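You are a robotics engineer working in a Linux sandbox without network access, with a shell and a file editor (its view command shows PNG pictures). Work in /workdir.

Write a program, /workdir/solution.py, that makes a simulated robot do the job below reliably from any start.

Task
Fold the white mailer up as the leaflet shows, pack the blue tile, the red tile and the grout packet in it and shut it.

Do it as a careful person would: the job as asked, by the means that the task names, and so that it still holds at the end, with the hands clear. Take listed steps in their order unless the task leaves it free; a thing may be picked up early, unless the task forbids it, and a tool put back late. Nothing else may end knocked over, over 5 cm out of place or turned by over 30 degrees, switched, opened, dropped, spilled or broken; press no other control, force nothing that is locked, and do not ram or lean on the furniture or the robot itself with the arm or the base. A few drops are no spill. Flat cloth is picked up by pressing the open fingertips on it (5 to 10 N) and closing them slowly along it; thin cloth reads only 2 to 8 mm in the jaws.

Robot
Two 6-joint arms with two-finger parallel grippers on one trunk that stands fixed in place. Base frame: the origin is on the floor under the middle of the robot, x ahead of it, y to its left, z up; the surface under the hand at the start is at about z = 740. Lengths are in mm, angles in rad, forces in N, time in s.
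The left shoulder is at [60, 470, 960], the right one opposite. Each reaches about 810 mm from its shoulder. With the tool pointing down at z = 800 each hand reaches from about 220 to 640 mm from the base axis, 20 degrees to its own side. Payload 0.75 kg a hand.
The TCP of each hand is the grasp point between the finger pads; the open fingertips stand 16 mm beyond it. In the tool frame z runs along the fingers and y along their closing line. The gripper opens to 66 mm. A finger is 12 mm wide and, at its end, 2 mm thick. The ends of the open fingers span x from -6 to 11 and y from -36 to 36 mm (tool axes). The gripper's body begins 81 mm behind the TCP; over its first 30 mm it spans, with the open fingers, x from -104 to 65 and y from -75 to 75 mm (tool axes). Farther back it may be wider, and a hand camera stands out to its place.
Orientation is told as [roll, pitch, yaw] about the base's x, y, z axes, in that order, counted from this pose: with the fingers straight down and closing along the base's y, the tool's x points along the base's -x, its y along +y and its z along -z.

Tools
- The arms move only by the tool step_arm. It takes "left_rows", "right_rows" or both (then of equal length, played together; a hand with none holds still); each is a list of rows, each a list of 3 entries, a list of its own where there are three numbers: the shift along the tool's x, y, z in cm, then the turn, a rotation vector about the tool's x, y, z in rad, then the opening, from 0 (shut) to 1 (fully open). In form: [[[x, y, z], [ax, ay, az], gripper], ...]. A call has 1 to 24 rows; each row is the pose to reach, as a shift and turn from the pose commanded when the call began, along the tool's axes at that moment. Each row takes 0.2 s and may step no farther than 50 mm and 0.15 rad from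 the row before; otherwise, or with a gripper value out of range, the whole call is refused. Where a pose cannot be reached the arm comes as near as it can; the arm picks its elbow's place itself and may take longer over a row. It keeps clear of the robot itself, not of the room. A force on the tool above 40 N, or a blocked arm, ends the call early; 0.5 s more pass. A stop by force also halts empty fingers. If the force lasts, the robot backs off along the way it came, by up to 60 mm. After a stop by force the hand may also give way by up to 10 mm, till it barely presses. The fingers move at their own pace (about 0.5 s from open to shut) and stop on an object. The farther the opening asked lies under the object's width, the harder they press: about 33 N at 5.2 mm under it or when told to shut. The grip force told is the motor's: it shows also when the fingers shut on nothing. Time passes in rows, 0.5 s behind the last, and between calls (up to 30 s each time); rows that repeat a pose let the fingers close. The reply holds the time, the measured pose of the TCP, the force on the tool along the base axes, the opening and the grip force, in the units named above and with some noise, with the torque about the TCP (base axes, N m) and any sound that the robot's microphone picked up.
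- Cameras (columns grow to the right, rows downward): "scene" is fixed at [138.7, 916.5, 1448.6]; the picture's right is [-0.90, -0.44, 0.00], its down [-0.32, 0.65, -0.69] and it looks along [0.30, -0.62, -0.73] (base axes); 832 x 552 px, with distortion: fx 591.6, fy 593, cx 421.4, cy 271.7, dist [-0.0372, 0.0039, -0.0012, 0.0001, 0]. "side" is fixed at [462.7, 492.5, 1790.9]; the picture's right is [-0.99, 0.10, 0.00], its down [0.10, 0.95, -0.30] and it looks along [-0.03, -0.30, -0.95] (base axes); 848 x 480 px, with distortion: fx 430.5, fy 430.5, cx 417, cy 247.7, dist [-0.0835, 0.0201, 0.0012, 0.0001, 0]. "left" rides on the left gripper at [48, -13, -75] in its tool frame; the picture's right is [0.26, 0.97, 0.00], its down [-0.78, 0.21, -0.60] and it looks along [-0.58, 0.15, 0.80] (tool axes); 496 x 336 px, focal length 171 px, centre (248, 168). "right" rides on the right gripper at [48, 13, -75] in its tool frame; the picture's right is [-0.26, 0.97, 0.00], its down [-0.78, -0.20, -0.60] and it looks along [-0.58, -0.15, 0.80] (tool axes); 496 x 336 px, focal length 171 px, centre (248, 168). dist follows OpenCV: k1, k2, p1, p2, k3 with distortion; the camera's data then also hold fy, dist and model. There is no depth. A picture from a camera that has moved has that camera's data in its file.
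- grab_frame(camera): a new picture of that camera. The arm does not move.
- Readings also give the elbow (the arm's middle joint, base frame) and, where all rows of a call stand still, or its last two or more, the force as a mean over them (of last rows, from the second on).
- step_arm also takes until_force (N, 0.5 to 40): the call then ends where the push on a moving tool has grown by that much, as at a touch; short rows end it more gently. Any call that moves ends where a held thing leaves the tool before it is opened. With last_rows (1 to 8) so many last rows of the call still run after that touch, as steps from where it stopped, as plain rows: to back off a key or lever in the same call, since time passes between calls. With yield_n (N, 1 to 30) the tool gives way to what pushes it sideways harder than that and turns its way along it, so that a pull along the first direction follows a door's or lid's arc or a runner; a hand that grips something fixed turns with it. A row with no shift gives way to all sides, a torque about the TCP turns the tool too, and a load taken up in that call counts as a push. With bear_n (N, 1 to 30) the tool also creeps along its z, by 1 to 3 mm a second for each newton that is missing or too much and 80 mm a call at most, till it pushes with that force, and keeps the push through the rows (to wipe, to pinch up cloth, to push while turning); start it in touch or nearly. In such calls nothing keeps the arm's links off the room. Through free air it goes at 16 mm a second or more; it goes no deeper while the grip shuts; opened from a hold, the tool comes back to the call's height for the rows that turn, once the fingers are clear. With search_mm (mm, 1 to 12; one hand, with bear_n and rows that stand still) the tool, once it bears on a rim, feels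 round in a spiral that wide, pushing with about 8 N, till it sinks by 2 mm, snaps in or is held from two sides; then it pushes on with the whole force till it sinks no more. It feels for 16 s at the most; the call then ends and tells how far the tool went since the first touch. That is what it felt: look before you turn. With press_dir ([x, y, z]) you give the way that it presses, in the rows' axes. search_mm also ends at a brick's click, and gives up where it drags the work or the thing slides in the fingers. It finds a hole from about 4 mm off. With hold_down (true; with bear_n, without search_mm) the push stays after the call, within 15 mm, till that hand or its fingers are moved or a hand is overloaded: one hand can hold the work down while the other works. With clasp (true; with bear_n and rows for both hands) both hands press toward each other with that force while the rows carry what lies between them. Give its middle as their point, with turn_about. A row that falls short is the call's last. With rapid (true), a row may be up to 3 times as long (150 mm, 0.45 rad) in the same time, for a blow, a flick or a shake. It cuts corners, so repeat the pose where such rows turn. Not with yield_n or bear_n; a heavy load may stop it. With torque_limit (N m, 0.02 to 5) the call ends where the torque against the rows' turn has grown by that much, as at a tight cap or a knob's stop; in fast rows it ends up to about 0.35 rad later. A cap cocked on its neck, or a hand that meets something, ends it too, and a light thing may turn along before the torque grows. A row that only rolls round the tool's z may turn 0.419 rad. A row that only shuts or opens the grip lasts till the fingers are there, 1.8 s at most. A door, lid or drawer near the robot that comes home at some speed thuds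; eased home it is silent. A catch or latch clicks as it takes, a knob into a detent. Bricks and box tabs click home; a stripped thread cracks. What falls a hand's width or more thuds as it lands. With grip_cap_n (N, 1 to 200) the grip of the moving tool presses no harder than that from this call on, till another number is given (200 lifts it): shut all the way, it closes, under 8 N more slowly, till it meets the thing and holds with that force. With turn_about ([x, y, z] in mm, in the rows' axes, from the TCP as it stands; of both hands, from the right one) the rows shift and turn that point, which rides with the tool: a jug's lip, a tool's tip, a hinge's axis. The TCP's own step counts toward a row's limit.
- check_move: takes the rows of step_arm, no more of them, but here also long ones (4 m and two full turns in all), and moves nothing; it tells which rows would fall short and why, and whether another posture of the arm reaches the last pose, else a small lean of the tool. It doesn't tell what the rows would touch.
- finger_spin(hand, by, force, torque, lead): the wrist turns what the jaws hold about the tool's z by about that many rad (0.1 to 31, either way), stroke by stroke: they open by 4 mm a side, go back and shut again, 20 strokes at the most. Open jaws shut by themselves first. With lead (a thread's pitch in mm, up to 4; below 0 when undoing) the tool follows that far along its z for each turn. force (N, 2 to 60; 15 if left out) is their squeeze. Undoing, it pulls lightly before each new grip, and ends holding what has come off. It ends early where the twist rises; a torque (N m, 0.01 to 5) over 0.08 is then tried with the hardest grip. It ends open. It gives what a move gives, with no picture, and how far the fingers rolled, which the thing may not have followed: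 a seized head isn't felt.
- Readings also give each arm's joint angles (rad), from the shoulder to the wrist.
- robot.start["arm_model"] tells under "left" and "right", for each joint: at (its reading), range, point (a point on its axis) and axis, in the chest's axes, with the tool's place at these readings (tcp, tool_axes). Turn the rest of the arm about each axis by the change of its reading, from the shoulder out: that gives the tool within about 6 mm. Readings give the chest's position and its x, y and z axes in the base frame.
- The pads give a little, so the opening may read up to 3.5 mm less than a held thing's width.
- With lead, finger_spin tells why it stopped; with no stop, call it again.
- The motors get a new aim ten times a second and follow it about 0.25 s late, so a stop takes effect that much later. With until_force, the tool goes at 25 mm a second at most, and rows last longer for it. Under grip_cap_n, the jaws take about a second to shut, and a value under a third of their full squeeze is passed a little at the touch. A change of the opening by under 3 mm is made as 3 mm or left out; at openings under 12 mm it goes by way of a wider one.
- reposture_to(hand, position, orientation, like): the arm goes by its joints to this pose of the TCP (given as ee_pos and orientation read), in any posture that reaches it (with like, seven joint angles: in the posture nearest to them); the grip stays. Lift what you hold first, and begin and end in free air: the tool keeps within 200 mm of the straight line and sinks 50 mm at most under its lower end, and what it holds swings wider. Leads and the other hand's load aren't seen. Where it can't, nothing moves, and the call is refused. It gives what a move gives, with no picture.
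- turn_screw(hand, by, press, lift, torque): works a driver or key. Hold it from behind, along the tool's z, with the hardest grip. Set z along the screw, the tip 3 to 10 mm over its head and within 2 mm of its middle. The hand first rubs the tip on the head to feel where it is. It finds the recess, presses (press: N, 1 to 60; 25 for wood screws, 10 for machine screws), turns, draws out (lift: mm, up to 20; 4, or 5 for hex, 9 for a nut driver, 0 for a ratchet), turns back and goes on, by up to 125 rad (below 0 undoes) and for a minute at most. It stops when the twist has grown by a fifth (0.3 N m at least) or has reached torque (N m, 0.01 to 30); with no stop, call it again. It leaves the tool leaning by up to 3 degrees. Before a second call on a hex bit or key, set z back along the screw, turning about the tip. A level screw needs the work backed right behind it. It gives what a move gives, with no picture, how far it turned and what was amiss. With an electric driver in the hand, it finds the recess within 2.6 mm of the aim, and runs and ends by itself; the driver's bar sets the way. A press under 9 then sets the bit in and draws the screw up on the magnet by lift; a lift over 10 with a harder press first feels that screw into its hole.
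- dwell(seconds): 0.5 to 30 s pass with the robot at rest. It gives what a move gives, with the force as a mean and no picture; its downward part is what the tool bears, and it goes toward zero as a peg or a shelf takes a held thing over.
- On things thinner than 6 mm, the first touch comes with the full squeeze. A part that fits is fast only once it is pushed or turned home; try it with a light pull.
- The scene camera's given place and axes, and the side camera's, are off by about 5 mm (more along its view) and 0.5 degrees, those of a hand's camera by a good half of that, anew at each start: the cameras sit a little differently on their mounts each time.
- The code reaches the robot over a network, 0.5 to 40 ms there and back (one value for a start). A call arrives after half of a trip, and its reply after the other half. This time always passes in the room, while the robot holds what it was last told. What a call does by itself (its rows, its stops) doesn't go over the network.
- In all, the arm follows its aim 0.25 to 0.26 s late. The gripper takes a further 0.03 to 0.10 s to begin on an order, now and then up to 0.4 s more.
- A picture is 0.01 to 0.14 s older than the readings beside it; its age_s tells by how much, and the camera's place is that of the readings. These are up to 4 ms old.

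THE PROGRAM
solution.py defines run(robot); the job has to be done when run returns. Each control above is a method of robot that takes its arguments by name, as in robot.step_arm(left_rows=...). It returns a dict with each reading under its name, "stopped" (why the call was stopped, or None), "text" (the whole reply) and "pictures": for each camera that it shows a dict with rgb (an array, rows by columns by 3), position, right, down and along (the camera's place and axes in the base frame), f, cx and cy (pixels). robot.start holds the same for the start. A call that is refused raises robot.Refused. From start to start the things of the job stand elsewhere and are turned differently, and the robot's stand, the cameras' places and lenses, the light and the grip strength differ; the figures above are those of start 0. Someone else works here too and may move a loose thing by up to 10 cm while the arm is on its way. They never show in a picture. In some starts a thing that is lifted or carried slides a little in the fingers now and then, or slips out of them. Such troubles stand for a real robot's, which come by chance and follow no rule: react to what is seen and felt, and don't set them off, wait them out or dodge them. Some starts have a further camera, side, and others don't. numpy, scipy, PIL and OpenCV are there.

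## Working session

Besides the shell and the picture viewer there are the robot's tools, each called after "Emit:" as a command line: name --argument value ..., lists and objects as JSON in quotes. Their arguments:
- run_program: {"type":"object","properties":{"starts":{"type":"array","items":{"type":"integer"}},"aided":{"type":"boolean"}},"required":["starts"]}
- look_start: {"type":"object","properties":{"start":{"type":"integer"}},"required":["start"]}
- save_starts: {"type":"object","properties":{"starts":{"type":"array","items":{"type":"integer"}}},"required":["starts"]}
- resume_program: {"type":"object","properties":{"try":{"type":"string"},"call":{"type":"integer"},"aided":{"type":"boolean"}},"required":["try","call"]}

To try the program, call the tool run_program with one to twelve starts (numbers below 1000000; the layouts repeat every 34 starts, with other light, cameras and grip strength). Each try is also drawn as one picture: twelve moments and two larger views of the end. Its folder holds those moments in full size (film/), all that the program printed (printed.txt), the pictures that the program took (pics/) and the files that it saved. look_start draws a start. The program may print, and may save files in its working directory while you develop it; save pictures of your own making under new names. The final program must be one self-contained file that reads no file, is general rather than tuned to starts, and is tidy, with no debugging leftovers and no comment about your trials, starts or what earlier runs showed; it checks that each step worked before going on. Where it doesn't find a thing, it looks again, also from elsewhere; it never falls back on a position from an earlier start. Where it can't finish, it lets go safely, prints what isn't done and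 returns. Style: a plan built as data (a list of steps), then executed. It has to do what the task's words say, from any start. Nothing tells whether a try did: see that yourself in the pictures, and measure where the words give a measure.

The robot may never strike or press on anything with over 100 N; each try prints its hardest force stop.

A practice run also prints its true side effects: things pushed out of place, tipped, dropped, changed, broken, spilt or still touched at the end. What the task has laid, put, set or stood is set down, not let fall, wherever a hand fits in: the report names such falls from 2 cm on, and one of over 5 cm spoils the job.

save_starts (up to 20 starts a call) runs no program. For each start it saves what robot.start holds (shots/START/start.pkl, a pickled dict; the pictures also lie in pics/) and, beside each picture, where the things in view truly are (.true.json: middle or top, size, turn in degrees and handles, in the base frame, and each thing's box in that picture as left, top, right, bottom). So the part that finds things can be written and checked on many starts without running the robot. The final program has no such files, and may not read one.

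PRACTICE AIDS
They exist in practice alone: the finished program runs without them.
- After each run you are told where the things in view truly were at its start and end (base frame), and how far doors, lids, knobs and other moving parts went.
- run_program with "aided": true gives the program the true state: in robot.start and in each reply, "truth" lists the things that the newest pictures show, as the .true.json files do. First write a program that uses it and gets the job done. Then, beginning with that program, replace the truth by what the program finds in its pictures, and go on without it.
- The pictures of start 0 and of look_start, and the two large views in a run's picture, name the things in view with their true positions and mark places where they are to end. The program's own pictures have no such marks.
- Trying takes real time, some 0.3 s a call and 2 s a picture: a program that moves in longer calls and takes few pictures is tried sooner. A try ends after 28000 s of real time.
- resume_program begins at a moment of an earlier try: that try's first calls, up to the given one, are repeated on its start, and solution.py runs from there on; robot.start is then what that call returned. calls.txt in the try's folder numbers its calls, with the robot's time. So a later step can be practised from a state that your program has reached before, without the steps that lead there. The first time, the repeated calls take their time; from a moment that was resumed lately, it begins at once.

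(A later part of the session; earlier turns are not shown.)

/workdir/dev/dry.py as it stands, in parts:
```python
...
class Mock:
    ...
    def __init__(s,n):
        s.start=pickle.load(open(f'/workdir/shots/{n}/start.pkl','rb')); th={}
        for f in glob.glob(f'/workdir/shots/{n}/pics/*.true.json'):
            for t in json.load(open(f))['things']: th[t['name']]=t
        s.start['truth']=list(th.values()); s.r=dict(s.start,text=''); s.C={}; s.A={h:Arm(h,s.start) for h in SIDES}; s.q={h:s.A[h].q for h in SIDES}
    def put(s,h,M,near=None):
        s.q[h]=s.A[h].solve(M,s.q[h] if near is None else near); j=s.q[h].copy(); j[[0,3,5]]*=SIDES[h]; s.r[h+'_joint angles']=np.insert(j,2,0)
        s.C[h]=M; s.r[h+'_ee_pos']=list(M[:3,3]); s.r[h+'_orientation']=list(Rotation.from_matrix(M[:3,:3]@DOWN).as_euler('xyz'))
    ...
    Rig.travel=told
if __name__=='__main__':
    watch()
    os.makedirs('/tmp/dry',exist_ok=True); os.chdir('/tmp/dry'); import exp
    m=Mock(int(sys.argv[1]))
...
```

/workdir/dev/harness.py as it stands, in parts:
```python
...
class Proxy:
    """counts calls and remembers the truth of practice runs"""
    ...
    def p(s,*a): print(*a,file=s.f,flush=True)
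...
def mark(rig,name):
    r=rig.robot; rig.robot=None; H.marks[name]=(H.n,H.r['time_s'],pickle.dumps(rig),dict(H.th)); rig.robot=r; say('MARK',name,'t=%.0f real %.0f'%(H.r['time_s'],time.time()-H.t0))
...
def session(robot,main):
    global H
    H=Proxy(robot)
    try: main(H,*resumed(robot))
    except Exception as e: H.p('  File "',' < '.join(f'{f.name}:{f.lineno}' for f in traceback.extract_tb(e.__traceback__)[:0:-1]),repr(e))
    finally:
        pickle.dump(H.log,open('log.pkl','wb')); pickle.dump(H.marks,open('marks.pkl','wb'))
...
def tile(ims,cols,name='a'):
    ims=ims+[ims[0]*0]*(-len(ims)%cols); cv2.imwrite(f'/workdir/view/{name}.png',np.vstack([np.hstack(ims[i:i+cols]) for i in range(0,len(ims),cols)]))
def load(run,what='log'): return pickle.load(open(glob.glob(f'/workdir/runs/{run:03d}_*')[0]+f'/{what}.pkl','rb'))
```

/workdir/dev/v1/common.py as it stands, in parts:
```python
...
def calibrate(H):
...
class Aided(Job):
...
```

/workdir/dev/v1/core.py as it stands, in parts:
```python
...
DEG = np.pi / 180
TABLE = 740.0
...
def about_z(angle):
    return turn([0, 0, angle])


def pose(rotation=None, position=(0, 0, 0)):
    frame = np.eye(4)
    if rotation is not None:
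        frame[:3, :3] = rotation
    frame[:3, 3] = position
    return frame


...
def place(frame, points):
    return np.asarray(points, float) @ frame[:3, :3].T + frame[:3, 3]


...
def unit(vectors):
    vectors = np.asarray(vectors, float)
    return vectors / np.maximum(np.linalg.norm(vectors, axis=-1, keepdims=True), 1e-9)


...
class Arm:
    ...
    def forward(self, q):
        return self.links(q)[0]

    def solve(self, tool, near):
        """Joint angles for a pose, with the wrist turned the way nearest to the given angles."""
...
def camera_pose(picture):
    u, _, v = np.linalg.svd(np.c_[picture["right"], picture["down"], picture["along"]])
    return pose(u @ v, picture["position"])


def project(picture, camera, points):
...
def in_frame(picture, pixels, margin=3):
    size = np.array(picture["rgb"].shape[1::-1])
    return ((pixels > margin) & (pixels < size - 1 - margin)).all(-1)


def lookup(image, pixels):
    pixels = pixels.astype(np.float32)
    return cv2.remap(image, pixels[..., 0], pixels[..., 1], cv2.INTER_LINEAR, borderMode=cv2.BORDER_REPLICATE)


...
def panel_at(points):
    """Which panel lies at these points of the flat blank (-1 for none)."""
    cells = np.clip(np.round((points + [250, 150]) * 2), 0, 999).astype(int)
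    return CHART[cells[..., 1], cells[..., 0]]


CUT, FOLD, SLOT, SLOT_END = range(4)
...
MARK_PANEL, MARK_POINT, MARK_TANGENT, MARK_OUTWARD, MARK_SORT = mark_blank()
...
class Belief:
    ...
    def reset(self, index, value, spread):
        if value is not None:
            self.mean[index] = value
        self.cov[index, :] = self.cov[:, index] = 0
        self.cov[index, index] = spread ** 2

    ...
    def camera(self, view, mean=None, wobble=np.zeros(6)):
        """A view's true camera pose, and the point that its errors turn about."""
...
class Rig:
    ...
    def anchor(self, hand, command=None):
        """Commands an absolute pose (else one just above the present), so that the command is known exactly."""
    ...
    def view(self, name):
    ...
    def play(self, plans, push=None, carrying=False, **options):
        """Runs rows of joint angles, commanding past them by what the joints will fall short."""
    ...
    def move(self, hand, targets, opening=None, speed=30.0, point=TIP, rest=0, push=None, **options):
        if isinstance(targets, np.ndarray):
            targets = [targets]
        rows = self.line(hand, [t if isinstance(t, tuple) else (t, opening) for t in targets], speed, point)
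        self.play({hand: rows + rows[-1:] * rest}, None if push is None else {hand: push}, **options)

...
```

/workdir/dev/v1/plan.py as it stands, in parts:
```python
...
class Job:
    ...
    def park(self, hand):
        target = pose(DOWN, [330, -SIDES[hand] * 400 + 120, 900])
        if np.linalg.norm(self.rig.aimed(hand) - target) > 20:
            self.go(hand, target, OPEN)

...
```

```bash
cd /workdir/dev; cat > /tmp/a.py <<'E'
import pickle,cv2,numpy as np
ims=[]
for n in (5,14,18,31):
    s=pickle.load(open(f'/workdir/shots/{n}/start.pkl','rb'))
    a=cv2.resize(s['pictures']['scene']['rgb'][:,:,::-1],(624,414),interpolation=cv2.INTER_AREA)
    b=cv2.resize(s['pictures']['left']['rgb'][:,:,::-1],(611,414))
    ims.append(np.hstack([a,b]))
cv2.imwrite('/workdir/view/a.png',np.vstack(ims))
E
python3 /tmp/a.py; cat vis.py | head -130; cat survey.py
```

```text
from lib import *
HALF=0.8
def _mirror(poly,su,sv=1): return [(su*u,sv*v) for u,v in poly]
def _both(half): return half+_mirror(half,-1)[::-1]
def build():
    P={'floor':(None,None,None,[(-95.75,-61),(95.75,-61),(95.75,61),(-95.75,61)])}
    P['F']=('floor',(0,-61),(-1,0),_both([(93.4,-61),(93.4,-129),(10.5,-129),(8.5,-122.8),(3.5,-119)]))
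    P['B']=('floor',(0,61),(1,0),_both([(93.4,61),(93.4,129)]))
    P['lid']=('B',(0,129),(1,0),_both([(87.5,129),(87.5,248.2)]))
    P['tuck']=('lid',(0,248.2),(1,0),_both([(83.7,248.2),(83.7,289),(80.8,300),(72.5,308.8),(61,312)]))
    for s,n in ((1,'R'),(-1,'L')):
        P['o'+n]=('floor',(s*95.75,0),(0,-s),_mirror([(95.75,-61.7),(163.8,-61.7),(163.8,61.7),(95.75,61.7)],s))
        P['t'+n]=('o'+n,(s*163.8,0),(0,-s),_mirror([(163.8,-59.3),(168.7,-59.2),(168.7,59.2),(163.8,59.3)],s))
        P['i'+n]=('t'+n,(s*168.7,0),(0,-s),_mirror([(168.7,-59.2),(235,-55.8),(235,-44.5),(236.6,-43),(236.6,-22),(235,-20.5),(235,20.5),(236.6,22),(236.6,43),(235,44.5),(235,55.8),(168.7,59.2)],s))
        P['w'+n]=('lid',(s*87.5,0),(0,-s),_mirror([(87.5,131.5),(96,131.8),(107,135.5),(116,141.5),(126,150.5),(138,166.5),(147.6,182),(147.6,223),(87.5,244.3)],s))
        for t,w in ((-1,'F'),(1,'B')):
            P['e'+n+w]=(w,(s*93.4,0),(0,-s),_mirror([(93.4,63),(147,63.3),(150.6,68),(150.6,111.7),(125,125.3),(93.4,127.5)],s,t))
    return P
PAN=build(); NAMES=list(PAN); HINGES=NAMES[1:]; IDX={n:i for i,n in enumerate(NAMES)}
ANC=np.zeros((17,16),bool)
for n in HINGES:
    m=n
    while m!='floor': ANC[IDX[n],IDX[m]-1]=True; m=PAN[m][0]
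def frames(B,ang):
    F={'floor':B@T(None,[0,0,HALF])}
    for n in HINGES:
        par,pv,ax,_=PAN[n]; R=rv(np.array([*ax,0.])*ang.get(n,0)*D); p=np.array([*pv,0.]); F[n]=F[par]@T(R,p-R@p)
    return F
LABEL=np.full((1000,1000),-1,np.int8)
for n in NAMES:
    m=np.zeros((1000,1000),np.uint8); cv2.fillPoly(m,[np.round((np.array(PAN[n][3])+[250,150])*2*16).astype(np.int32)],1,shift=4); LABEL[m>0]=IDX[n]
def label(uv):
    i=np.clip(np.round((uv+[250,150])*2),0,999).astype(int); return LABEL[i[...,1],i[...,0]]
def samples(step=4.):
    out=[]
    for n in NAMES:
        poly=np.array(PAN[n][3],float); sg=np.sign(cv2.contourArea(poly.astype(np.float32),True))
        for a,b in zip(poly,np.roll(poly,-1,0)):
            l=np.linalg.norm(b-a)
            if l<5: continue
            t=(b-a)/l; o=sg*np.array([t[1],-t[0]]); k=max(1,int(l/step))
            for f in (np.arange(k)+.5)/k:
                p=a+f*(b-a); nb=label(p+o*2.2)
                if nb>=0 and PAN[NAMES[nb]][0]==n: continue
                crease=nb>=0 and NAMES[nb]==PAN[n][0]
                out.append((IDX[n],*p,*t,*o,1 if crease else 0))
    for su in (1,-1):
        for sv in (1,-1):
            for v in (23,28,33,38,42): out.append((0,su*91.2,sv*v,0,1,1,0,2))
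            out.append((0,su*91.2,sv*19.7,1,0,0,sv,3)); out.append((0,su*91.2,sv*45,1,0,0,-sv,3))
    o=np.array(out); z=np.zeros((len(o),1))
    return o[:,0].astype(int),np.c_[o[:,1:3],z],np.c_[o[:,3:5],z],np.c_[o[:,5:7],z],o[:,7].astype(int)
S_PAN,S_P,S_T,S_O,S_KIND=samples()
FING=[(16,-1.8,7.8,1),(-10,-9.5,11.5,13),(-36,-17.3,15.5,23.5),(-44,-19.8,23,26),(-50,-21.5,25.5,27.2),(-56,-22,23.5,27.2),(-59,-19.6,18.6,27.2),(-80,-19.6,18.6,27.2)]
def finger_rings(g,s): return [np.array([(x,s*(g/2+y),z) for x in (a,b) for y in (.106*(16-max(z,-60)),o)]) for z,a,b,o in FING]
def finger_mask(p,mount,g,grow=5):
    m=np.zeros(p['rgb'].shape[:2],np.uint8)
    for s in (1,-1):
        r=finger_rings(g,s)
        for a,b in zip(r,r[1:]): cv2.fillConvexPoly(m,cv2.convexHull(np.clip(proj(p,np.r_[a,b],mount),-5e3,5e3).round().astype(np.int32)),1)
    return cv2.dilate(m,cv2.getStructuringElement(cv2.MORPH_ELLIPSE,(2*grow+1,)*2))>0
def cast(Fs,eye,X):
    """ray parameter (1 at X) at which the rays eye->X meet each panel"""
    e=np.einsum('pji,pj->pi',Fs[:,:3,:3],eye-Fs[:,:3,3]); d=np.einsum('pji,nj->pni',Fs[:,:3,:3],X-eye)
    t=-e[:,None,2]/np.where(abs(d[...,2])<1e-9,1e-9,d[...,2]); hit=label(e[:,None,:2]+t[...,None]*d[...,:2])==np.arange(17)[:,None]
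    return np.where(hit&(t>0),t,np.inf)
def edges(p,C,F,mask=None):
    Fs=np.array([F[n] for n in NAMES]); R=Fs[S_PAN,:3,:3]; eye=C[:3,3]
    rot=lambda v:np.einsum('nij,nj->ni',R,v)
    X=rot(S_P)+Fs[S_PAN,:3,3]; t=rot(S_T); o=rot(S_O); nrm=R[:,:,2]
    ray=X-eye; dist=np.linalg.norm(ray,axis=1); ray/=dist[:,None]
    side=np.cross(t,ray); sl=np.linalg.norm(side,axis=1); side/=np.maximum(sl,1e-6)[:,None]; side*=np.where((side*o).sum(1)<0,-1,1)[:,None]
    X=X-HALF*nrm*np.sign((nrm*ray).sum(1))[:,None]
    px=proj(p,X,C); tt=proj(p,X+t*.5,C)-px; tt/=np.maximum(np.linalg.norm(tt,axis=1),1e-9)[:,None]; n=np.c_[tt[:,1],-tt[:,0]]
    n*=np.sign(((proj(p,X+side*.5,C)-px)*n).sum(1))[:,None]
    H,W=p['rgb'].shape[:2]
    ok=(ray@C[:3,2]>.35)&(px[:,0]>3)&(px[:,0]<W-4)&(px[:,1]>3)&(px[:,1]<H-4)&(sl>.25)
    if mask is not None: ok[ok]=~mask[px[ok,1].round().astype(int),px[ok,0].round().astype(int)]
    i=np.nonzero(ok)[0]; off=side[i]*np.maximum(2.5*dist[i]/p['f'],2.5)[:,None]; hid=np.zeros(len(i),bool)
    for k in (-1,0,1):
        c=cast(Fs,eye,X[i]+k*off); c[S_PAN[i],np.arange(len(i))]=np.inf; gap=(c.min(0)-1)*dist[i]; hid|=gap<-(9 if k else 2.5)
    kind=S_KIND[i].copy(); kind[(kind==0)&np.isfinite(gap)]=4; hid|=(kind==4)&(gap<3)
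    a=np.array([0]+[abs(F[h][:3,2]@F[PAN[h][0]][:3,2]) for h in HINGES]); hid|=(kind==1)&(a[S_PAN[i]]>.85)
    kind[kind==3]=0
    i=i[~hid]; return i,X[i],px[i],n[i],kind[~hid]
def grey(p):
    if 'grey' not in p: p['grey']=np.log(cv2.GaussianBlur(p['rgb'][:,:,1:].mean(2).astype(np.float32),(0,0),.6)+60)
    return p['grey']
def response(p,px,n,kind,reach):
    s=np.arange(-reach-2,reach+2.01,.5); t=np.c_[-n[:,1],n[:,0]]; pr=0
    for k in (-1.5,0,1.5):
        m=(px[:,None]+s[None,:,None]*n[:,None]+k*t[:,None]).astype(np.float32); pr=pr+cv2.remap(grey(p),m[...,0],m[...,1],cv2.INTER_LINEAR,borderMode=cv2.BORDER_REPLICATE)/3
    lin=np.exp(pr); g=(lin[:,2:-6]-lin[:,6:-2])/200; val=(np.minimum(lin[:,:-8],lin[:,8:])-lin[:,4:-4])/200
    r=np.where((kind==0)[:,None],g,np.where((kind==2)[:,None],val,abs(g)))
    return s[4:-4],r
def fit(views,B,ang,sig_ang,sig_box=(5,5,.01,.01,.01,2),reaches=(16,12,8,6,4,3,2.5,2.5)):
    """views: dicts with pic, C (camera pose), pivot, sig (mm, deg), mask"""
    ang0=dict(ang); B0=B.copy(); nv=len(views); x=np.zeros(22+6*nv)
    sig=np.r_[sig_box[:3],np.array(sig_box[3:])*D,[max(sig_ang.get(h,0),.01)*D for h in HINGES],np.concatenate([[v['sig'][0]]*3+[v['sig'][1]*D]*3 for v in views])]
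    def state():
        return T(rv(x[3:6])@B0[:3,:3],B0[:3,3]+x[:3]),{h:ang0.get(h,0)+x[6+k]/D for k,h in enumerate(HINGES)},[T(None,v['pivot']+x[22+6*k:25+6*k])@T(rv(x[25+6*k:28+6*k]))@T(None,-v['pivot'])@v['C'] for k,v in enumerate(views)]
    for reach in reaches:
        B,ang,Cs=state(); F=frames(B,ang); Js=[];cand=[];wts=[];ids=[]
        piv=np.array([ap(F[h],[*PAN[h][1],0]) for h in HINGES]); axs=np.array([F[h][:3,:3]@[*PAN[h][2],0] for h in HINGES])
        for k,(v,C) in enumerate(zip(views,Cs)):
            i,X,px,n,kind=edges(v['pic'],C,F,v.get('mask'))
            if not len(i): continue
            s,r=response(v['pic'],px,n,kind,reach)
            pk=(r[:,1:-1]>=r[:,:-2])&(r[:,1:-1]>r[:,2:]); sub=.25*(r[:,:-2]-r[:,2:])/np.minimum(r[:,:-2]-2*r[:,1:-1]+r[:,2:],-1e-6)
            lo=np.where(kind==0,.06,.02)[:,None]
            w=pk*np.clip((r[:,1:-1]-lo)/(2.5*lo),0,1)*np.where(kind==0,1,.6)[:,None]
            top=np.argsort(-w-1e-3*r[:,1:-1],1)[:,:3]; cand.append(np.take_along_axis(s[1:-1]+sub*pk,top,1)); wts.append(np.take_along_axis(w,top,1))
            G=np.stack([((proj(v['pic'],X+e*.1,C)-px)*n).sum(1)*10 for e in np.eye(3)],1); J=np.zeros((len(i),len(x)))
            J[:,:3]=G; J[:,3:6]=np.cross(X-B[:3,3],G); J[:,6:22]=(np.cross(axs[None],X[:,None]-piv[None])*G[:,None]).sum(2)*ANC[S_PAN[i]]
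            J[:,22+6*k:25+6*k]=-G; J[:,25+6*k:28+6*k]=-np.cross(X-v['pivot'],G); Js.append(J); ids.append(i)
        J=np.vstack(Js)*sig; c=np.vstack(cand); w=np.vstack(wts); d=np.zeros(len(x))
        for sc in np.geomspace(reach*.8,max(reach/5,.8),6):
            e=c-(J@d)[:,None]; q=w/(1+(e/sc)**2)**2; b=q.argmax(1); a=np.arange(len(b)); W=q[a,b]/(2+sc)**2
            Hs=J.T@(J*W[:,None])+np.eye(len(x)); d=np.linalg.solve(Hs,J.T@(W*c[a,b])-x/sig)
        x+=d*sig
    B,ang,Cs=state(); good=(abs(e[a,b])<1.3)&(w[a,b]>.1)
    return dict(B=B,ang=ang,Cs=Cs,good=good,ids=np.concatenate(ids),sd=np.sqrt(np.diag(np.linalg.inv(Hs)))*sig,x=x,res=e[a,b],info=(Hs-np.eye(len(x)))/sig/sig[:,None],sig=sig)
def draw(p,C,B,ang,mask=None,sc=2):
    im=cv2.resize(p['rgb'][:,:,::-1],None,fx=sc,fy=sc,interpolation=cv2.INTER_CUBIC); i,X,px,n,kind=edges(p,C,frames(B,ang),mask)
    for q,k in zip(px,kind): cv2.circle(im,tuple(int(a) for a in ((q+.5)*sc-.5)*16),20,[(0,0,255),(255,0,0),(0,255,255),0,(0,200,0)][k],-1,cv2.LINE_AA,4)
    return im
def readT(r,h): return T(rpy2R(r[h+'_orientation']),r[h+'_ee_pos'])
def tile(ims,cols,name='a'):
    ims=ims+[ims[0]*0]*(-len(ims)%cols); cv2.imwrite(f'/workdir/view/{name}.png',np.vstack([np.hstack(ims[i:i+cols]) for i in range(0,len(ims),cols)]))
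import pickle,json,glob,numpy as np,cv2
ims=[]
for s in range(34):
    d=pickle.load(open(f'shots/{s}/start.pkl','rb'))
    th={}
    for f in glob.glob(f'shots/{s}/pics/*.true.json'):
        for t in json.load(open(f))['things']: th[t['name']]=t
    m=th['white mailer']
    print(s,'side' in d['pictures'],m['centre'],m['size'],m['yaw'],'|',[ (th[n]['centre'],th[n]['yaw']) for n in ['blue tile','red tile','grout packet'] if n in th], [n for n in th if 'mailer' not in n and n not in ('blue tile','red tile','grout packet','sample board')])
    print('     L',d['left_ee_pos'],'R',d['right_ee_pos'],d['chest position'],d['arm_model']['left']['point'][1],d['pictures']['scene']['position'],d['pictures']['scene']['f'],d['pictures']['scene']['rgb'].shape,d['pictures']['left']['f'],d['pictures']['left']['rgb'].shape)
    im=cv2.resize(d['pictures']['scene']['rgb'],(499,331),interpolation=cv2.INTER_AREA)[:,:,::-1].copy()
    cv2.putText(im,str(s),(5,25),0,0.9,(0,255,255),2)
    ims.append(im)
ims+= [ims[0]*0]*2
for k in range(3):
    cv2.imwrite(f'view/survey{k}.png',np.vstack([np.hstack(ims[k*12+r*4:k*12+r*4+4]) for r in range(3)]))
```

View /workdir/view/a.png

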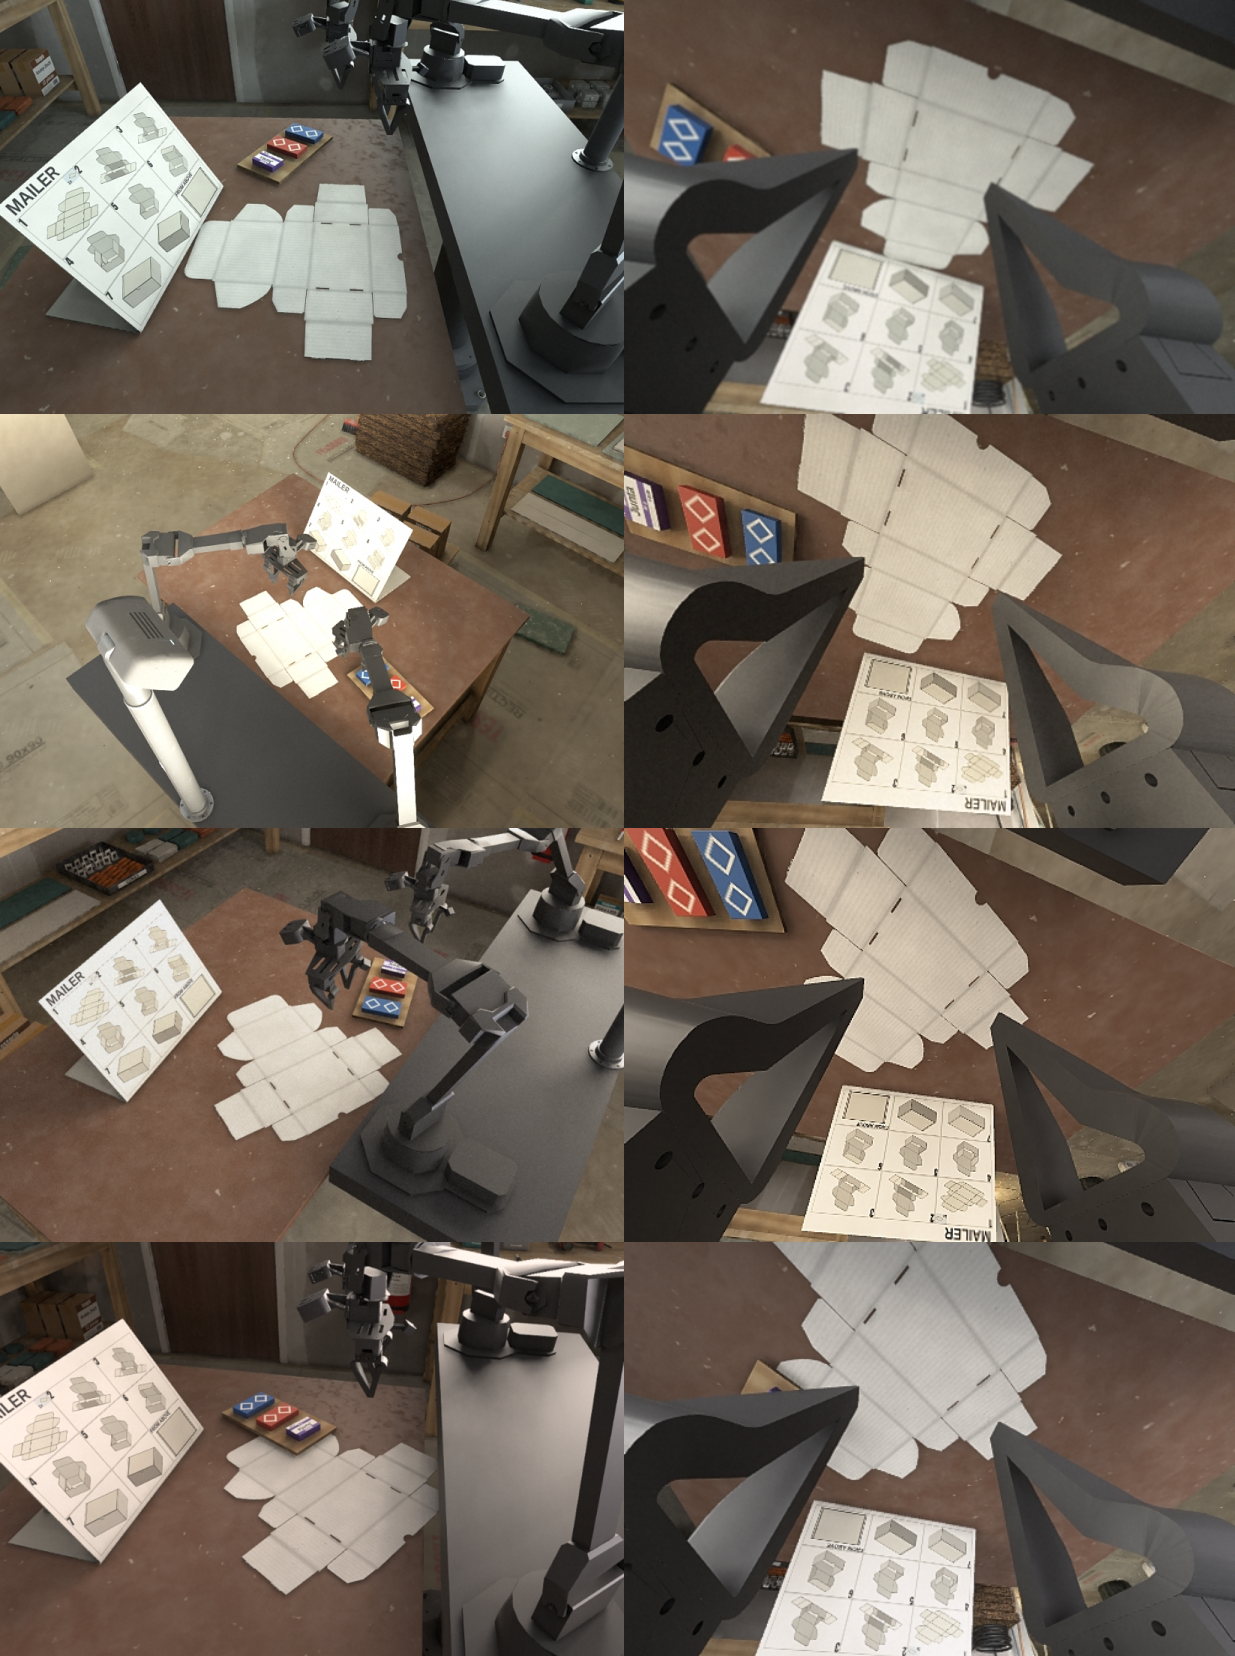

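```bash
cd /workdir/dev; cat > tops.py <<'E'
from harness import *
import json
def start(n):
    s=pickle.load(open(f'/workdir/shots/{n}/start.pkl','rb')); th={}
    for f in glob.glob(f'/workdir/shots/{n}/pics/*.true.json'):
        for t in json.load(open(f))['things']: th[t['name']]=t
    return s,th
if __name__=='__main__':
    ims=[]; sc=4.
    X,Y=np.meshgrid(np.arange(1100,100,-sc),np.arange(800,-400,-sc),indexing='ij'); G=np.stack([X,Y,X*0+TABLE],-1)
    px=lambda P:np.c_[(800-P[:,1])/sc,(1100-P[:,0])/sc].round().astype(np.int32)
    for n in range(34):
        s,th=start(n); p=s['pictures']['side']; im=lookup(p['rgb'],project(p,camera_pose(p),G))[:,:,::-1].copy()
        B=pose(about_z(-92*DEG),[388,224,TABLE])
        for q in px(place(B,MARK_POINT[MARK_SORT==CUT])): im[q[1],q[0]]=(0,255,0)
        cv2.putText(im,str(n),(3,20),0,.7,(0,255,255),2); ims.append(im)
        m=th['white mailer']; b=th.get('sample board'); print(n,m['centre'][:2],m['yaw'],b and (b['centre'][:2],b['yaw']))
    tile(ims,6)
E
python3 tops.py
```

```text
0 [350.0, 358.0] -59.0 ([421.0, -68.0], -148.0)
1 [390.0, 321.0] -90.0 None
2 [321.0, 255.0] -92.0 None
3 [294.0, 215.0] -119.0 ([494.0, -178.0], 154.0)
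4 [347.0, 235.0] -98.0 ([423.0, -173.0], 13.0)
5 [388.0, 224.0] -92.0 ([528.0, -156.0], -31.0)
6 [353.0, 398.0] -99.0 ([534.0, 4.0], -37.0)
7 [353.0, 249.0] -73.0 None
8 [386.0, 381.0] -102.0 ([524.0, 4.0], 173.0)
9 [407.0, 283.0] -77.0 ([454.0, -156.0], 69.0)
10 [378.0, 314.0] -69.0 None
11 [293.0, 261.0] -84.0 ([376.0, -109.0], 51.0)
12 [373.0, 329.0] -92.0 None
13 [366.0, 317.0] -58.0 None
14 [372.0, 258.0] -103.0 ([456.0, -127.0], 170.0)
15 [339.0, 361.0] -125.0 ([525.0, -9.0], 124.0)
16 [448.0, 349.0] -77.0 None
17 [381.0, 207.0] -56.0 ([443.0, -99.0], 65.0)
18 [367.0, 382.0] -113.0 ([366.0, 1.0], -164.0)
19 [453.0, 278.0] -54.0 ([472.0, -173.0], -84.0)
20 [400.0, 218.0] -62.0 ([545.0, -214.0], -63.0)
21 [341.0, 223.0] -127.0 None
22 [335.0, 269.0] -62.0 ([421.0, -38.0], 95.0)
23 [338.0, 276.0] -72.0 None
24 [377.0, 331.0] -60.0 ([470.0, -72.0], 73.0)
25 [303.0, 216.0] -123.0 ([422.0, -173.0], -133.0)
26 [383.0, 390.0] -58.0 ([420.0, -49.0], -2.0)
27 [323.0, 251.0] -85.0 ([487.0, -163.0], -130.0)
28 [334.0, 290.0] -88.0 ([444.0, -100.0], 115.0)
29 [328.0, 202.0] -94.0 None
30 [357.0, 188.0] -62.0 ([461.0, -221.0], -155.0)
31 [334.0, 155.0] -123.0 ([556.0, -100.0], 60.0)
32 [385.0, 296.0] -96.0 ([372.0, -111.0], -164.0)
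33 [385.0, 282.0] -58.0 ([429.0, -111.0], -51.0)
```

View /workdir/view/a.png

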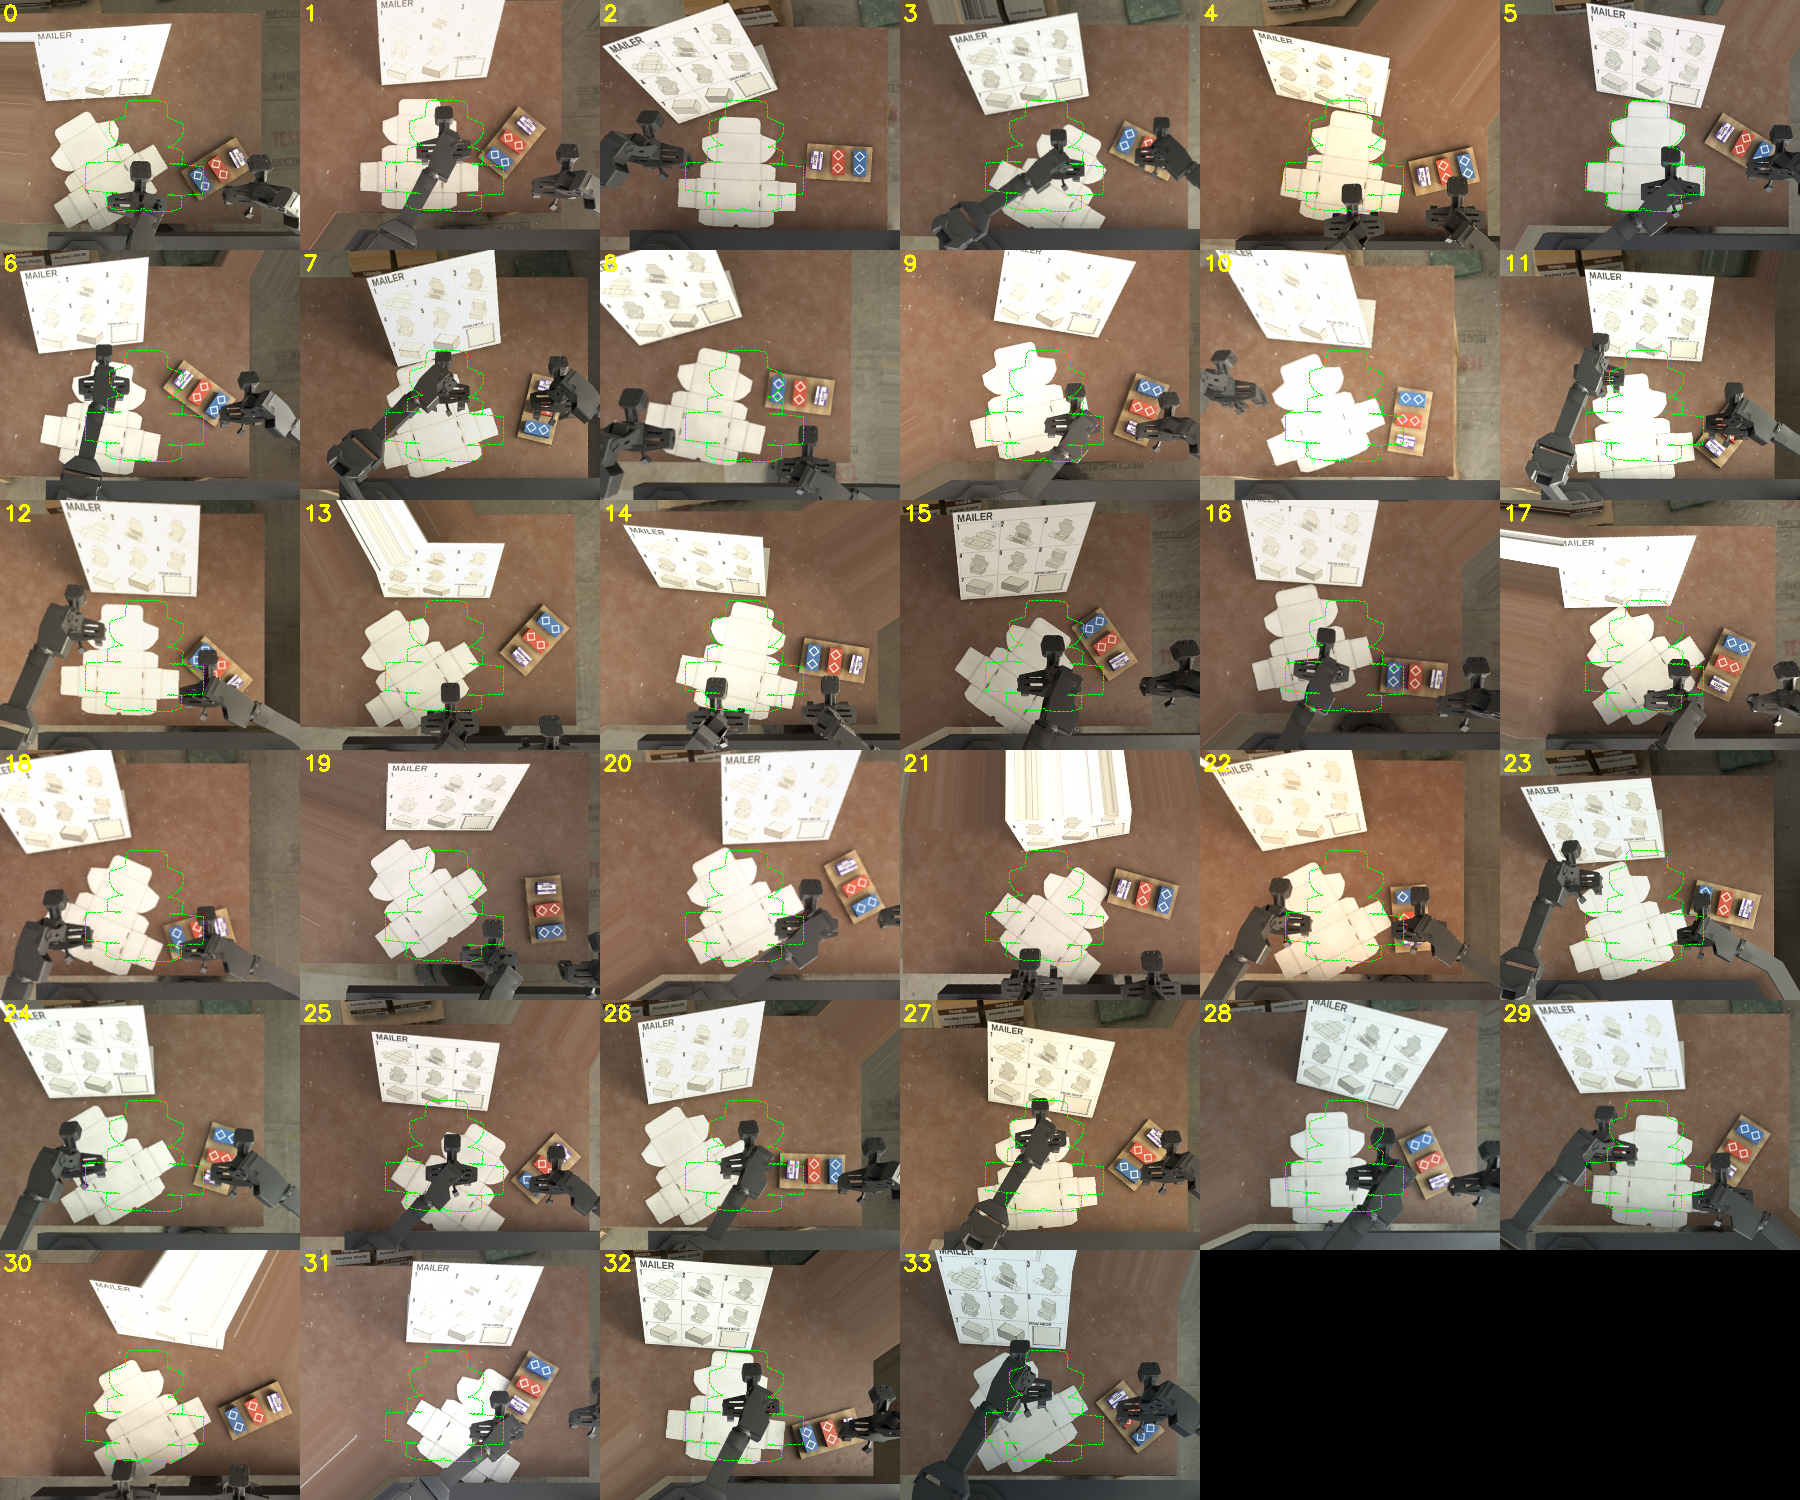

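```bash
cd /workdir/dev
cat > region.py <<'E'
"""which steps are feasible for which blank poses (kinematic only)"""
import sys,os; os.environ['OMP_NUM_THREADS']='1'
from dry import *
import exp,plan,common,harness
from multiprocessing import Pool
def trial(P):
    os.makedirs('/tmp/dry',exist_ok=True); os.chdir('/tmp/dry')
    H=harness.H=Proxy(Mock(5)); rig=Rig(H); b=rig.belief
    for h in rig.arms: rig.anchor(h)
    b.reset(0,P[0],.5); b.reset(1,P[1],.5); b.reset(5,P[2]*DEG,.01); J=common.Aided(rig); out=[]; cur=['']
    rig.travel('right',pose(DOWN,[300,-250,1000])); rig.move('left',pose(DOWN,[380,420,900]),speed=40)
    def bad(t):
        if cur[0]+t not in out: out.append(cur[0]+t)
    room=J.roomiest
    def roomiest(hand,options,*a,**k):
        options=list(options)
        try: return room(hand,options,*a,**k)
        except Failure: bad(':'+hand[0].upper()); return options[0]
    J.roomiest=roomiest
    J.chosen=lambda best: 0<best[0]<4 and bad('~')
    travel=rig.travel
    def trav(hand,target,opening=None,*a,**k):
        try: travel(hand,target,opening,*a,**k)
        except Failure as e:
            if 'way' in str(e): bad(':way')
            elif cur[0]+':'+hand[0].upper() not in out: bad(':to'+hand[0])
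            arm=rig.arms[hand]; arm.q=arm.aim=arm.solve(target,np.array([0,0,1.5,0,1.5,0])); arm.command=arm.forward(arm.aim); H.rb.put(hand,arm.command,arm.aim); arm.opening=arm.opening if opening is None else opening
    rig.travel=trav; play=rig.play
    def pl(plans,*a,**k):
        for h,rows in plans.items():
            Q=np.array([rig.arms[h].aim]+[q for q,o in rows])
            if np.abs(np.diff(Q,axis=0)).max()>.45 and not any(o.startswith(cur[0]+':') for o in out): bad('j')
        try: play(plans,*a,**k)
        except Failure: bad(':lim')
    rig.play=pl
    for n,f,*a in exp.steps_of(J):
        if n in('blue','red','packet'): J.park('right'); J.park('left'); continue
        cur[0]=n; f(*a)
    return P,out
if __name__=='__main__':
    with Pool(2) as p:
        for P,out in p.imap(trial,list(product(*[eval(a) for a in sys.argv[1:4]]))): print(*P,' '.join(out),flush=True)
E
cat > exp.py <<'E'
from common import *
def run(robot): session(robot,main)
def steps_of(J):
    return [('hold',J.hold_blank),('lfe',J.fold_ear,'left','front'),('lbe',J.fold_ear,'left','back'),('rbe',J.fold_ear,'right','back'),('rfe',J.fold_ear,'right','front'),
       ('f1',J.raise_wall,'front',55),('b1',J.raise_wall,'back',70),('lside',J.crease_left_side),('front',J.swing_flap,'front',HEIGHT,(-35,-55),94,True),('hfront',J.hold_front),('back',J.raise_wall,'back',91),('hback',J.hold_back),('lid',J.lay_lid_back),('lroll',J.roll_left_side),('free',J.leave_ears),
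       ('rtake',J.take_right_side),('rraise',J.raise_right_side),('rswing',J.swing_right_side),('rroll',J.roll_right_side),
       ('blue',J.pack,'blue tile',-31,CARD),('red',J.pack,'red tile',31,CARD),('packet',J.pack,'grout packet',0,CARD+16),('lwing',J.fold_left_wing),('rwing',J.fold_right_wing),('lower',J.lower_wings),('tuck',J.fold_tuck),('in',J.tuck_in),('shut',J.press_lid)]
def main(H,rig,at):
    if rig is None: rig=calibrate(H); at='cal'
    J=rig.__dict__.setdefault('job',Aided(rig)); b=rig.belief
    P=[('cal',)]+steps_of(J)
    for n,f,*a in P[[p[0] for p in P].index(at)+1:]: f(*a); mark(rig,n)
E
time timeout 560 python3 region.py "(340,370,400)" "(230,270,310)" "(-75,-88,-100,-112)"
```

```text
340 230 -75 lfe:L rfe:L f1:L b1j front:L front:lim back~ lid:way lrollj rrollj lwingj
340 230 -88 rfej f1~ front:L front:lim back~ lid:way rrollj
340 230 -100 rfe:L rfe:lim rfe~ front:L back~ backj rtake:R
340 230 -112 hold:tor rfe:L rfe:lim f1j b1j front:L hfront~ back~ backj lidj rtake:R lwing:L lwing:lim lowerj lower:lim
340 270 -75 lfe:L rfej f1:L b1j front:L front:lim back~ lid:way rrollj lwingj rwing:R rwing:lim lower:lim
340 270 -88 rfej f1~ b1j front:L front:lim back~ rrollj inj
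340 270 -100 rfe:L rfe:lim rfe~ rfe:way front:L back:L back:lim lid:way rtake:R lwing:L lwing:lim lowerj
340 270 -112 hold:tor rfe:L b1j front:L hfront~ back~ rtake:R lwing:L lwing:lim lowerj lower:lim inj
340 310 -75 lfe:L rfe:L f1:L front:L front:lim hfront:R back~ hback:lim lid:way rrollj rwing:R rwing:lim lower:lim tuck:R tuck:lim
340 310 -88 f1~ front:L back~ backj hbackj hback:lim rroll~
340 310 -100 rfe:L rfe:lim rfe~ rfe:way b1j front:L back~ backj lidj rtake:R rswing:lim lowerj lower:lim
340 310 -112 hold:tor rfe:L rfe:lim front:L hfront~ back~ rtake:R rswing:lim lwing:L lwing:lim lowerj tuck:lim
370 230 -75 rfej f1~ b1j front:L front:lim back~ rrollj lwingj rwing:R rwing:lim lower:lim
370 230 -88 front:L back~ rswingj
370 230 -100 f1j b1:L b1:lim back~ backj
370 230 -112 rfe~ f1j b1~ b1j back~ backj lidj rtake:R lwing:L lwing:lim lowerj
370 270 -75 rfej f1~ b1j lside:lim front:L front:lim hfront:R back~ hback:lim rrollj lwingj rwing:R rwing:lim lower:lim tuck:R
370 270 -88 front:L back~ backj rraisej
370 270 -100 b1~ b1j back:L back:lim lwing:L lwing:lim lowerj
370 270 -112 rfe~ back~ lidj rtake:R lwing:L lwing:lim lowerj lower:lim
370 310 -75 hold:tor hold:lim rfe:way f1~ front:L front:lim hfront:R hfront:lim back~ hback:lim free:lim rtake:R rswing:lim rrollj lwingj rwing:R rwing:lim lower:lim tuck:R tuck:lim
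370 310 -88 b1j front:L hfront:R back~ backj hback:lim rwing:R rwing:lim lower:lim tuck:R
370 310 -100 f1j b1j back~ backj hback:lim lidj rtake~ lowerj inj
370 310 -112 rfe~ hfront~ back~ hback:lim rtake:R rswing:lim lwing:L lwing:lim lowerj
400 230 -75 rbe:L rbe:lim rfej b1j back~ rrollj lwingj rwing:R rwing:lim lower:lim tuck:lim in:lim
400 230 -88 rbe:way back~ inj
400 230 -100 b1:L b1:lim lside:lim front:lim back~ backj lwing:L lwing:lim lowerj lower:lim
400 230 -112 f1j b1:L b1:lim lside:lim front:lim back~ backj lidj lid:lim rtake:R lwing:L lwing:lim lowerj inj in:lim
400 270 -75 hold:tor hold:lim rfej hfront:R back~ hback:lim rrollj lwingj rwing:R rwing:lim lower:lim tuck:R tuck:lim
400 270 -88 back~ backj rraisej rraise:lim rwing:R rwing:lim lower:lim inj
400 270 -100 f1j b1~ b1j back:L back:lim rraisej lwing:L lwing:lim lowerj lower:lim
400 270 -112 b1~ back~ lidj rtake:R lwing:L lwing:lim lowerj lower:lim
400 310 -75 hold:tor hold:lim rfej hfront:R hfront:lim back~ hback:lim free:lim rtake:R rswing:lim rrollj rwing:R rwing:lim lower:lim tuck:R tuck:lim in:lim
400 310 -88 hfront:R hfront:lim back~ backj hback:lim rtake:R rswing:lim rwing:R rwing:lim lower:lim tuck:R tuck:lim
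400 310 -100 f1j b1j hfront:R back~ backj hback:lim rtake:R rswing:lim lwing:L lwing:lim rwing:R rwing:lim lowerj lower:lim tuck:R tuck:lim
400 310 -112 hold:tor b1~ hfront:R hfront:lim back~ hback:lim rtake:R rswing:lim lwing:L lwing:lim lowerj
real	1m14.243s
user	2m26.338s
sys	0m0.478s
```

```bash
cd /workdir/dev; cat > v_blank.py <<'E'
from tops import *
from dry import Mock
CELL=4.0
GRID=np.mgrid[0:960:CELL,-440:840:CELL].transpose(1,2,0)
def overhead(view,camera,height):
    points=np.dstack([GRID,np.full(GRID.shape[:2],TABLE+height)])
    pixels=project(view.picture,camera,points)
    seen=in_frame(view.picture,pixels)&(lookup(view.hidden.astype(np.uint8),pixels)==0)&(unit(points-camera[:3,3])@camera[:3,2]>0.5)&(GRID[...,0]>STAND_FRONT+25)
    return lookup(view.picture['rgb'],pixels).astype(np.float32),seen
def paleness(rgb,seen):
    level=np.log(rgb[...,2]+10); 
    return seen*np.clip((level-np.percentile(level[seen],35))/0.25-1.6,-1,1)
def best_match(score,inside,radius,yaws):
    cells=np.mgrid[-radius:radius+1,-radius:radius+1].transpose(1,2,0)*CELL
    best=(-np.inf,)
    for yaw in yaws:
        shape=inside(cells@about_z(yaw*DEG)[:2,:2]).astype(np.float32)
        ring=cv2.dilate(shape,np.ones((7,7)))-shape
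        match=cv2.filter2D(score.astype(np.float32),-1,shape/shape.sum()-ring/ring.sum(),borderType=cv2.BORDER_CONSTANT)
        best=max(best,(match.max()/2,*GRID.reshape(-1,2)[match.argmax()],yaw))
    return best
if __name__=='__main__':
    ims=[]
    for n in range(34):
        s,th=start(n); rig=Rig(Mock(n)); m=th['white mailer']; out=[]; t=time.time()
        rig.robot.grab_frame=lambda camera:s
        for c in ('scene','side','left'):
            v=rig.view(c); sc=paleness(*overhead(v,rig.belief.camera(v)[0],CARD))
            r=best_match(sc,lambda p:panel_at(p)>=0,85,range(-180,180,3)); out.append('%s %.2f %4.0f %4.0f %3.0f'%(c,r[0],r[1]-m['centre'][0],r[2]-m['centre'][1],r[3]-m['yaw']))
            if c=='scene': ims.append(cv2.cvtColor((sc[::-1,::-1]*127+128).astype(np.uint8),cv2.COLOR_GRAY2BGR))
        print(n,' | '.join(out),'%.1fs'%(time.time()-t))
    tile(ims,6)
E
python3 v_blank.py
```

```text
0 scene 0.82  -10   -2  -1 | side 0.65    6    2  -1 | left 0.63   -6   -6   2 1.6s
1 scene 0.87   -2   -5   0 | side 0.52    6    3   0 | left 0.71   -2   23  -3 1.6s
2 scene 0.83   -1   -3  -1 | side 0.82    3   -3  -1 | left 0.65    7  -19   2 1.6s
3 scene 0.30  518  225  86 | side 0.42  550   -3 146 | left 0.58    2  -11  -1 1.5s
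4 scene 0.76   -3   -7  -1 | side 0.65   -7    5  -1 | left 0.64  -15   -3  -4 1.5s
5 scene 0.85    0    0  -1 | side 0.52   -4   -4  -1 | left 0.64    8   12  -1 1.5s
6 scene 0.61   -1  -18   0 | side 0.49   -5    2   0 | left 0.54   -5   -2   0 1.5s
7 scene 0.56    7   23   1 | side 0.39   -9   -1   1 | left 0.62   11  -13   1 1.5s
8 scene 0.90   10   -9   0 | side 0.72    2   -1   0 | left 0.75   -2    3   3 1.5s
9 scene 0.90   -7    1  -1 | side 0.65    9    1  -1 | left 0.74    5   -7  -1 1.5s
10 scene 0.53    2   -2   0 | side 0.94   -6  -18   0 | left 0.52   10   -2   0 1.5s
11 scene 0.60   -1    3   0 | side 0.63   -1   -1   0 | left 0.41  515   35  33 1.5s
12 scene 0.81    7   -9  -1 | side 0.69   -1   -9  -1 | left 0.44    7  -33   5 1.5s
13 scene 0.85   10    3   1 | side 0.78   -2   -5   1 | left 0.72   10  -17   1 1.5s
14 scene 0.54   16   14   1 | side 0.71    4   -6   1 | left 0.74    8   -2   1 1.5s
15 scene 0.71    5   -5  -1 | side 0.48    1   -1   2 | left 0.55    5   -1   2 1.5s
16 scene 0.87   -4   -9  -1 | side 0.56    0    3  -1 | left 0.63  -20  -33   8 1.5s
17 scene 0.51   -9   21  -1 | side 0.61   -1    5  -1 | left 0.57   -5   -3   2 1.5s
18 scene 0.90    9    6  -1 | side 0.64    1    6  -1 | left 0.67    9   14  -4 1.5s
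19 scene 0.86   -5   10   0 | side 0.89   -1   -2   0 | left 0.56   -1   10   0 1.5s
20 scene 0.71   -4    6  -1 | side 0.65    4    6  -1 | left 0.73  -16   10  -1 1.5s
21 scene 0.42  491  -27 -53 | side 0.72    3   -7   1 | left 0.56  -21   -7   1 1.4s
22 scene 0.82   -7   11  -1 | side 0.59    9   -1  -1 | left 0.57   13   -5   2 1.5s
23 scene 0.53   -2   12   0 | side 0.64    2    8   0 | left 0.44   -6   32  -3 1.5s
24 scene 0.94    7   17   0 | side 0.63   -1   -7   0 | left 0.55   19   41  -9 1.5s
25 scene 0.77    5    4   0 | side 0.44    5   -8   0 | left 0.55   -7    4   0 1.5s
26 scene 0.53    5    6   1 | side 0.61   -3    6   1 | left 0.67  -27  -22  -5 1.5s
27 scene 0.78   -7    9   1 | side 0.37  481 -147  67 | left 0.49   -7  -11  -2 1.5s
28 scene 0.82    2    6   1 | side 0.58   10   -6   1 | left 0.72    2  -22   1 1.5s
29 scene 0.72    4    6   1 | side 0.57    0   -6  -2 | left 0.54    8   -6   4 1.4s
30 scene 0.82    7   12  -1 | side 0.77   -1    4  -1 | left 0.54   35   20  -4 1.4s
31 scene 0.70   14   -3   0 | side 0.45   -2   -3   0 | left 0.58   10    5   0 1.4s
32 scene 0.86  -13   44   0 | side 0.47   -5    4   0 | left 0.59   31    4   3 1.4s
33 scene 0.88   11  -10   1 | side 0.39    3  -10   1 | left 0.63    3   14  -2 1.4s
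```

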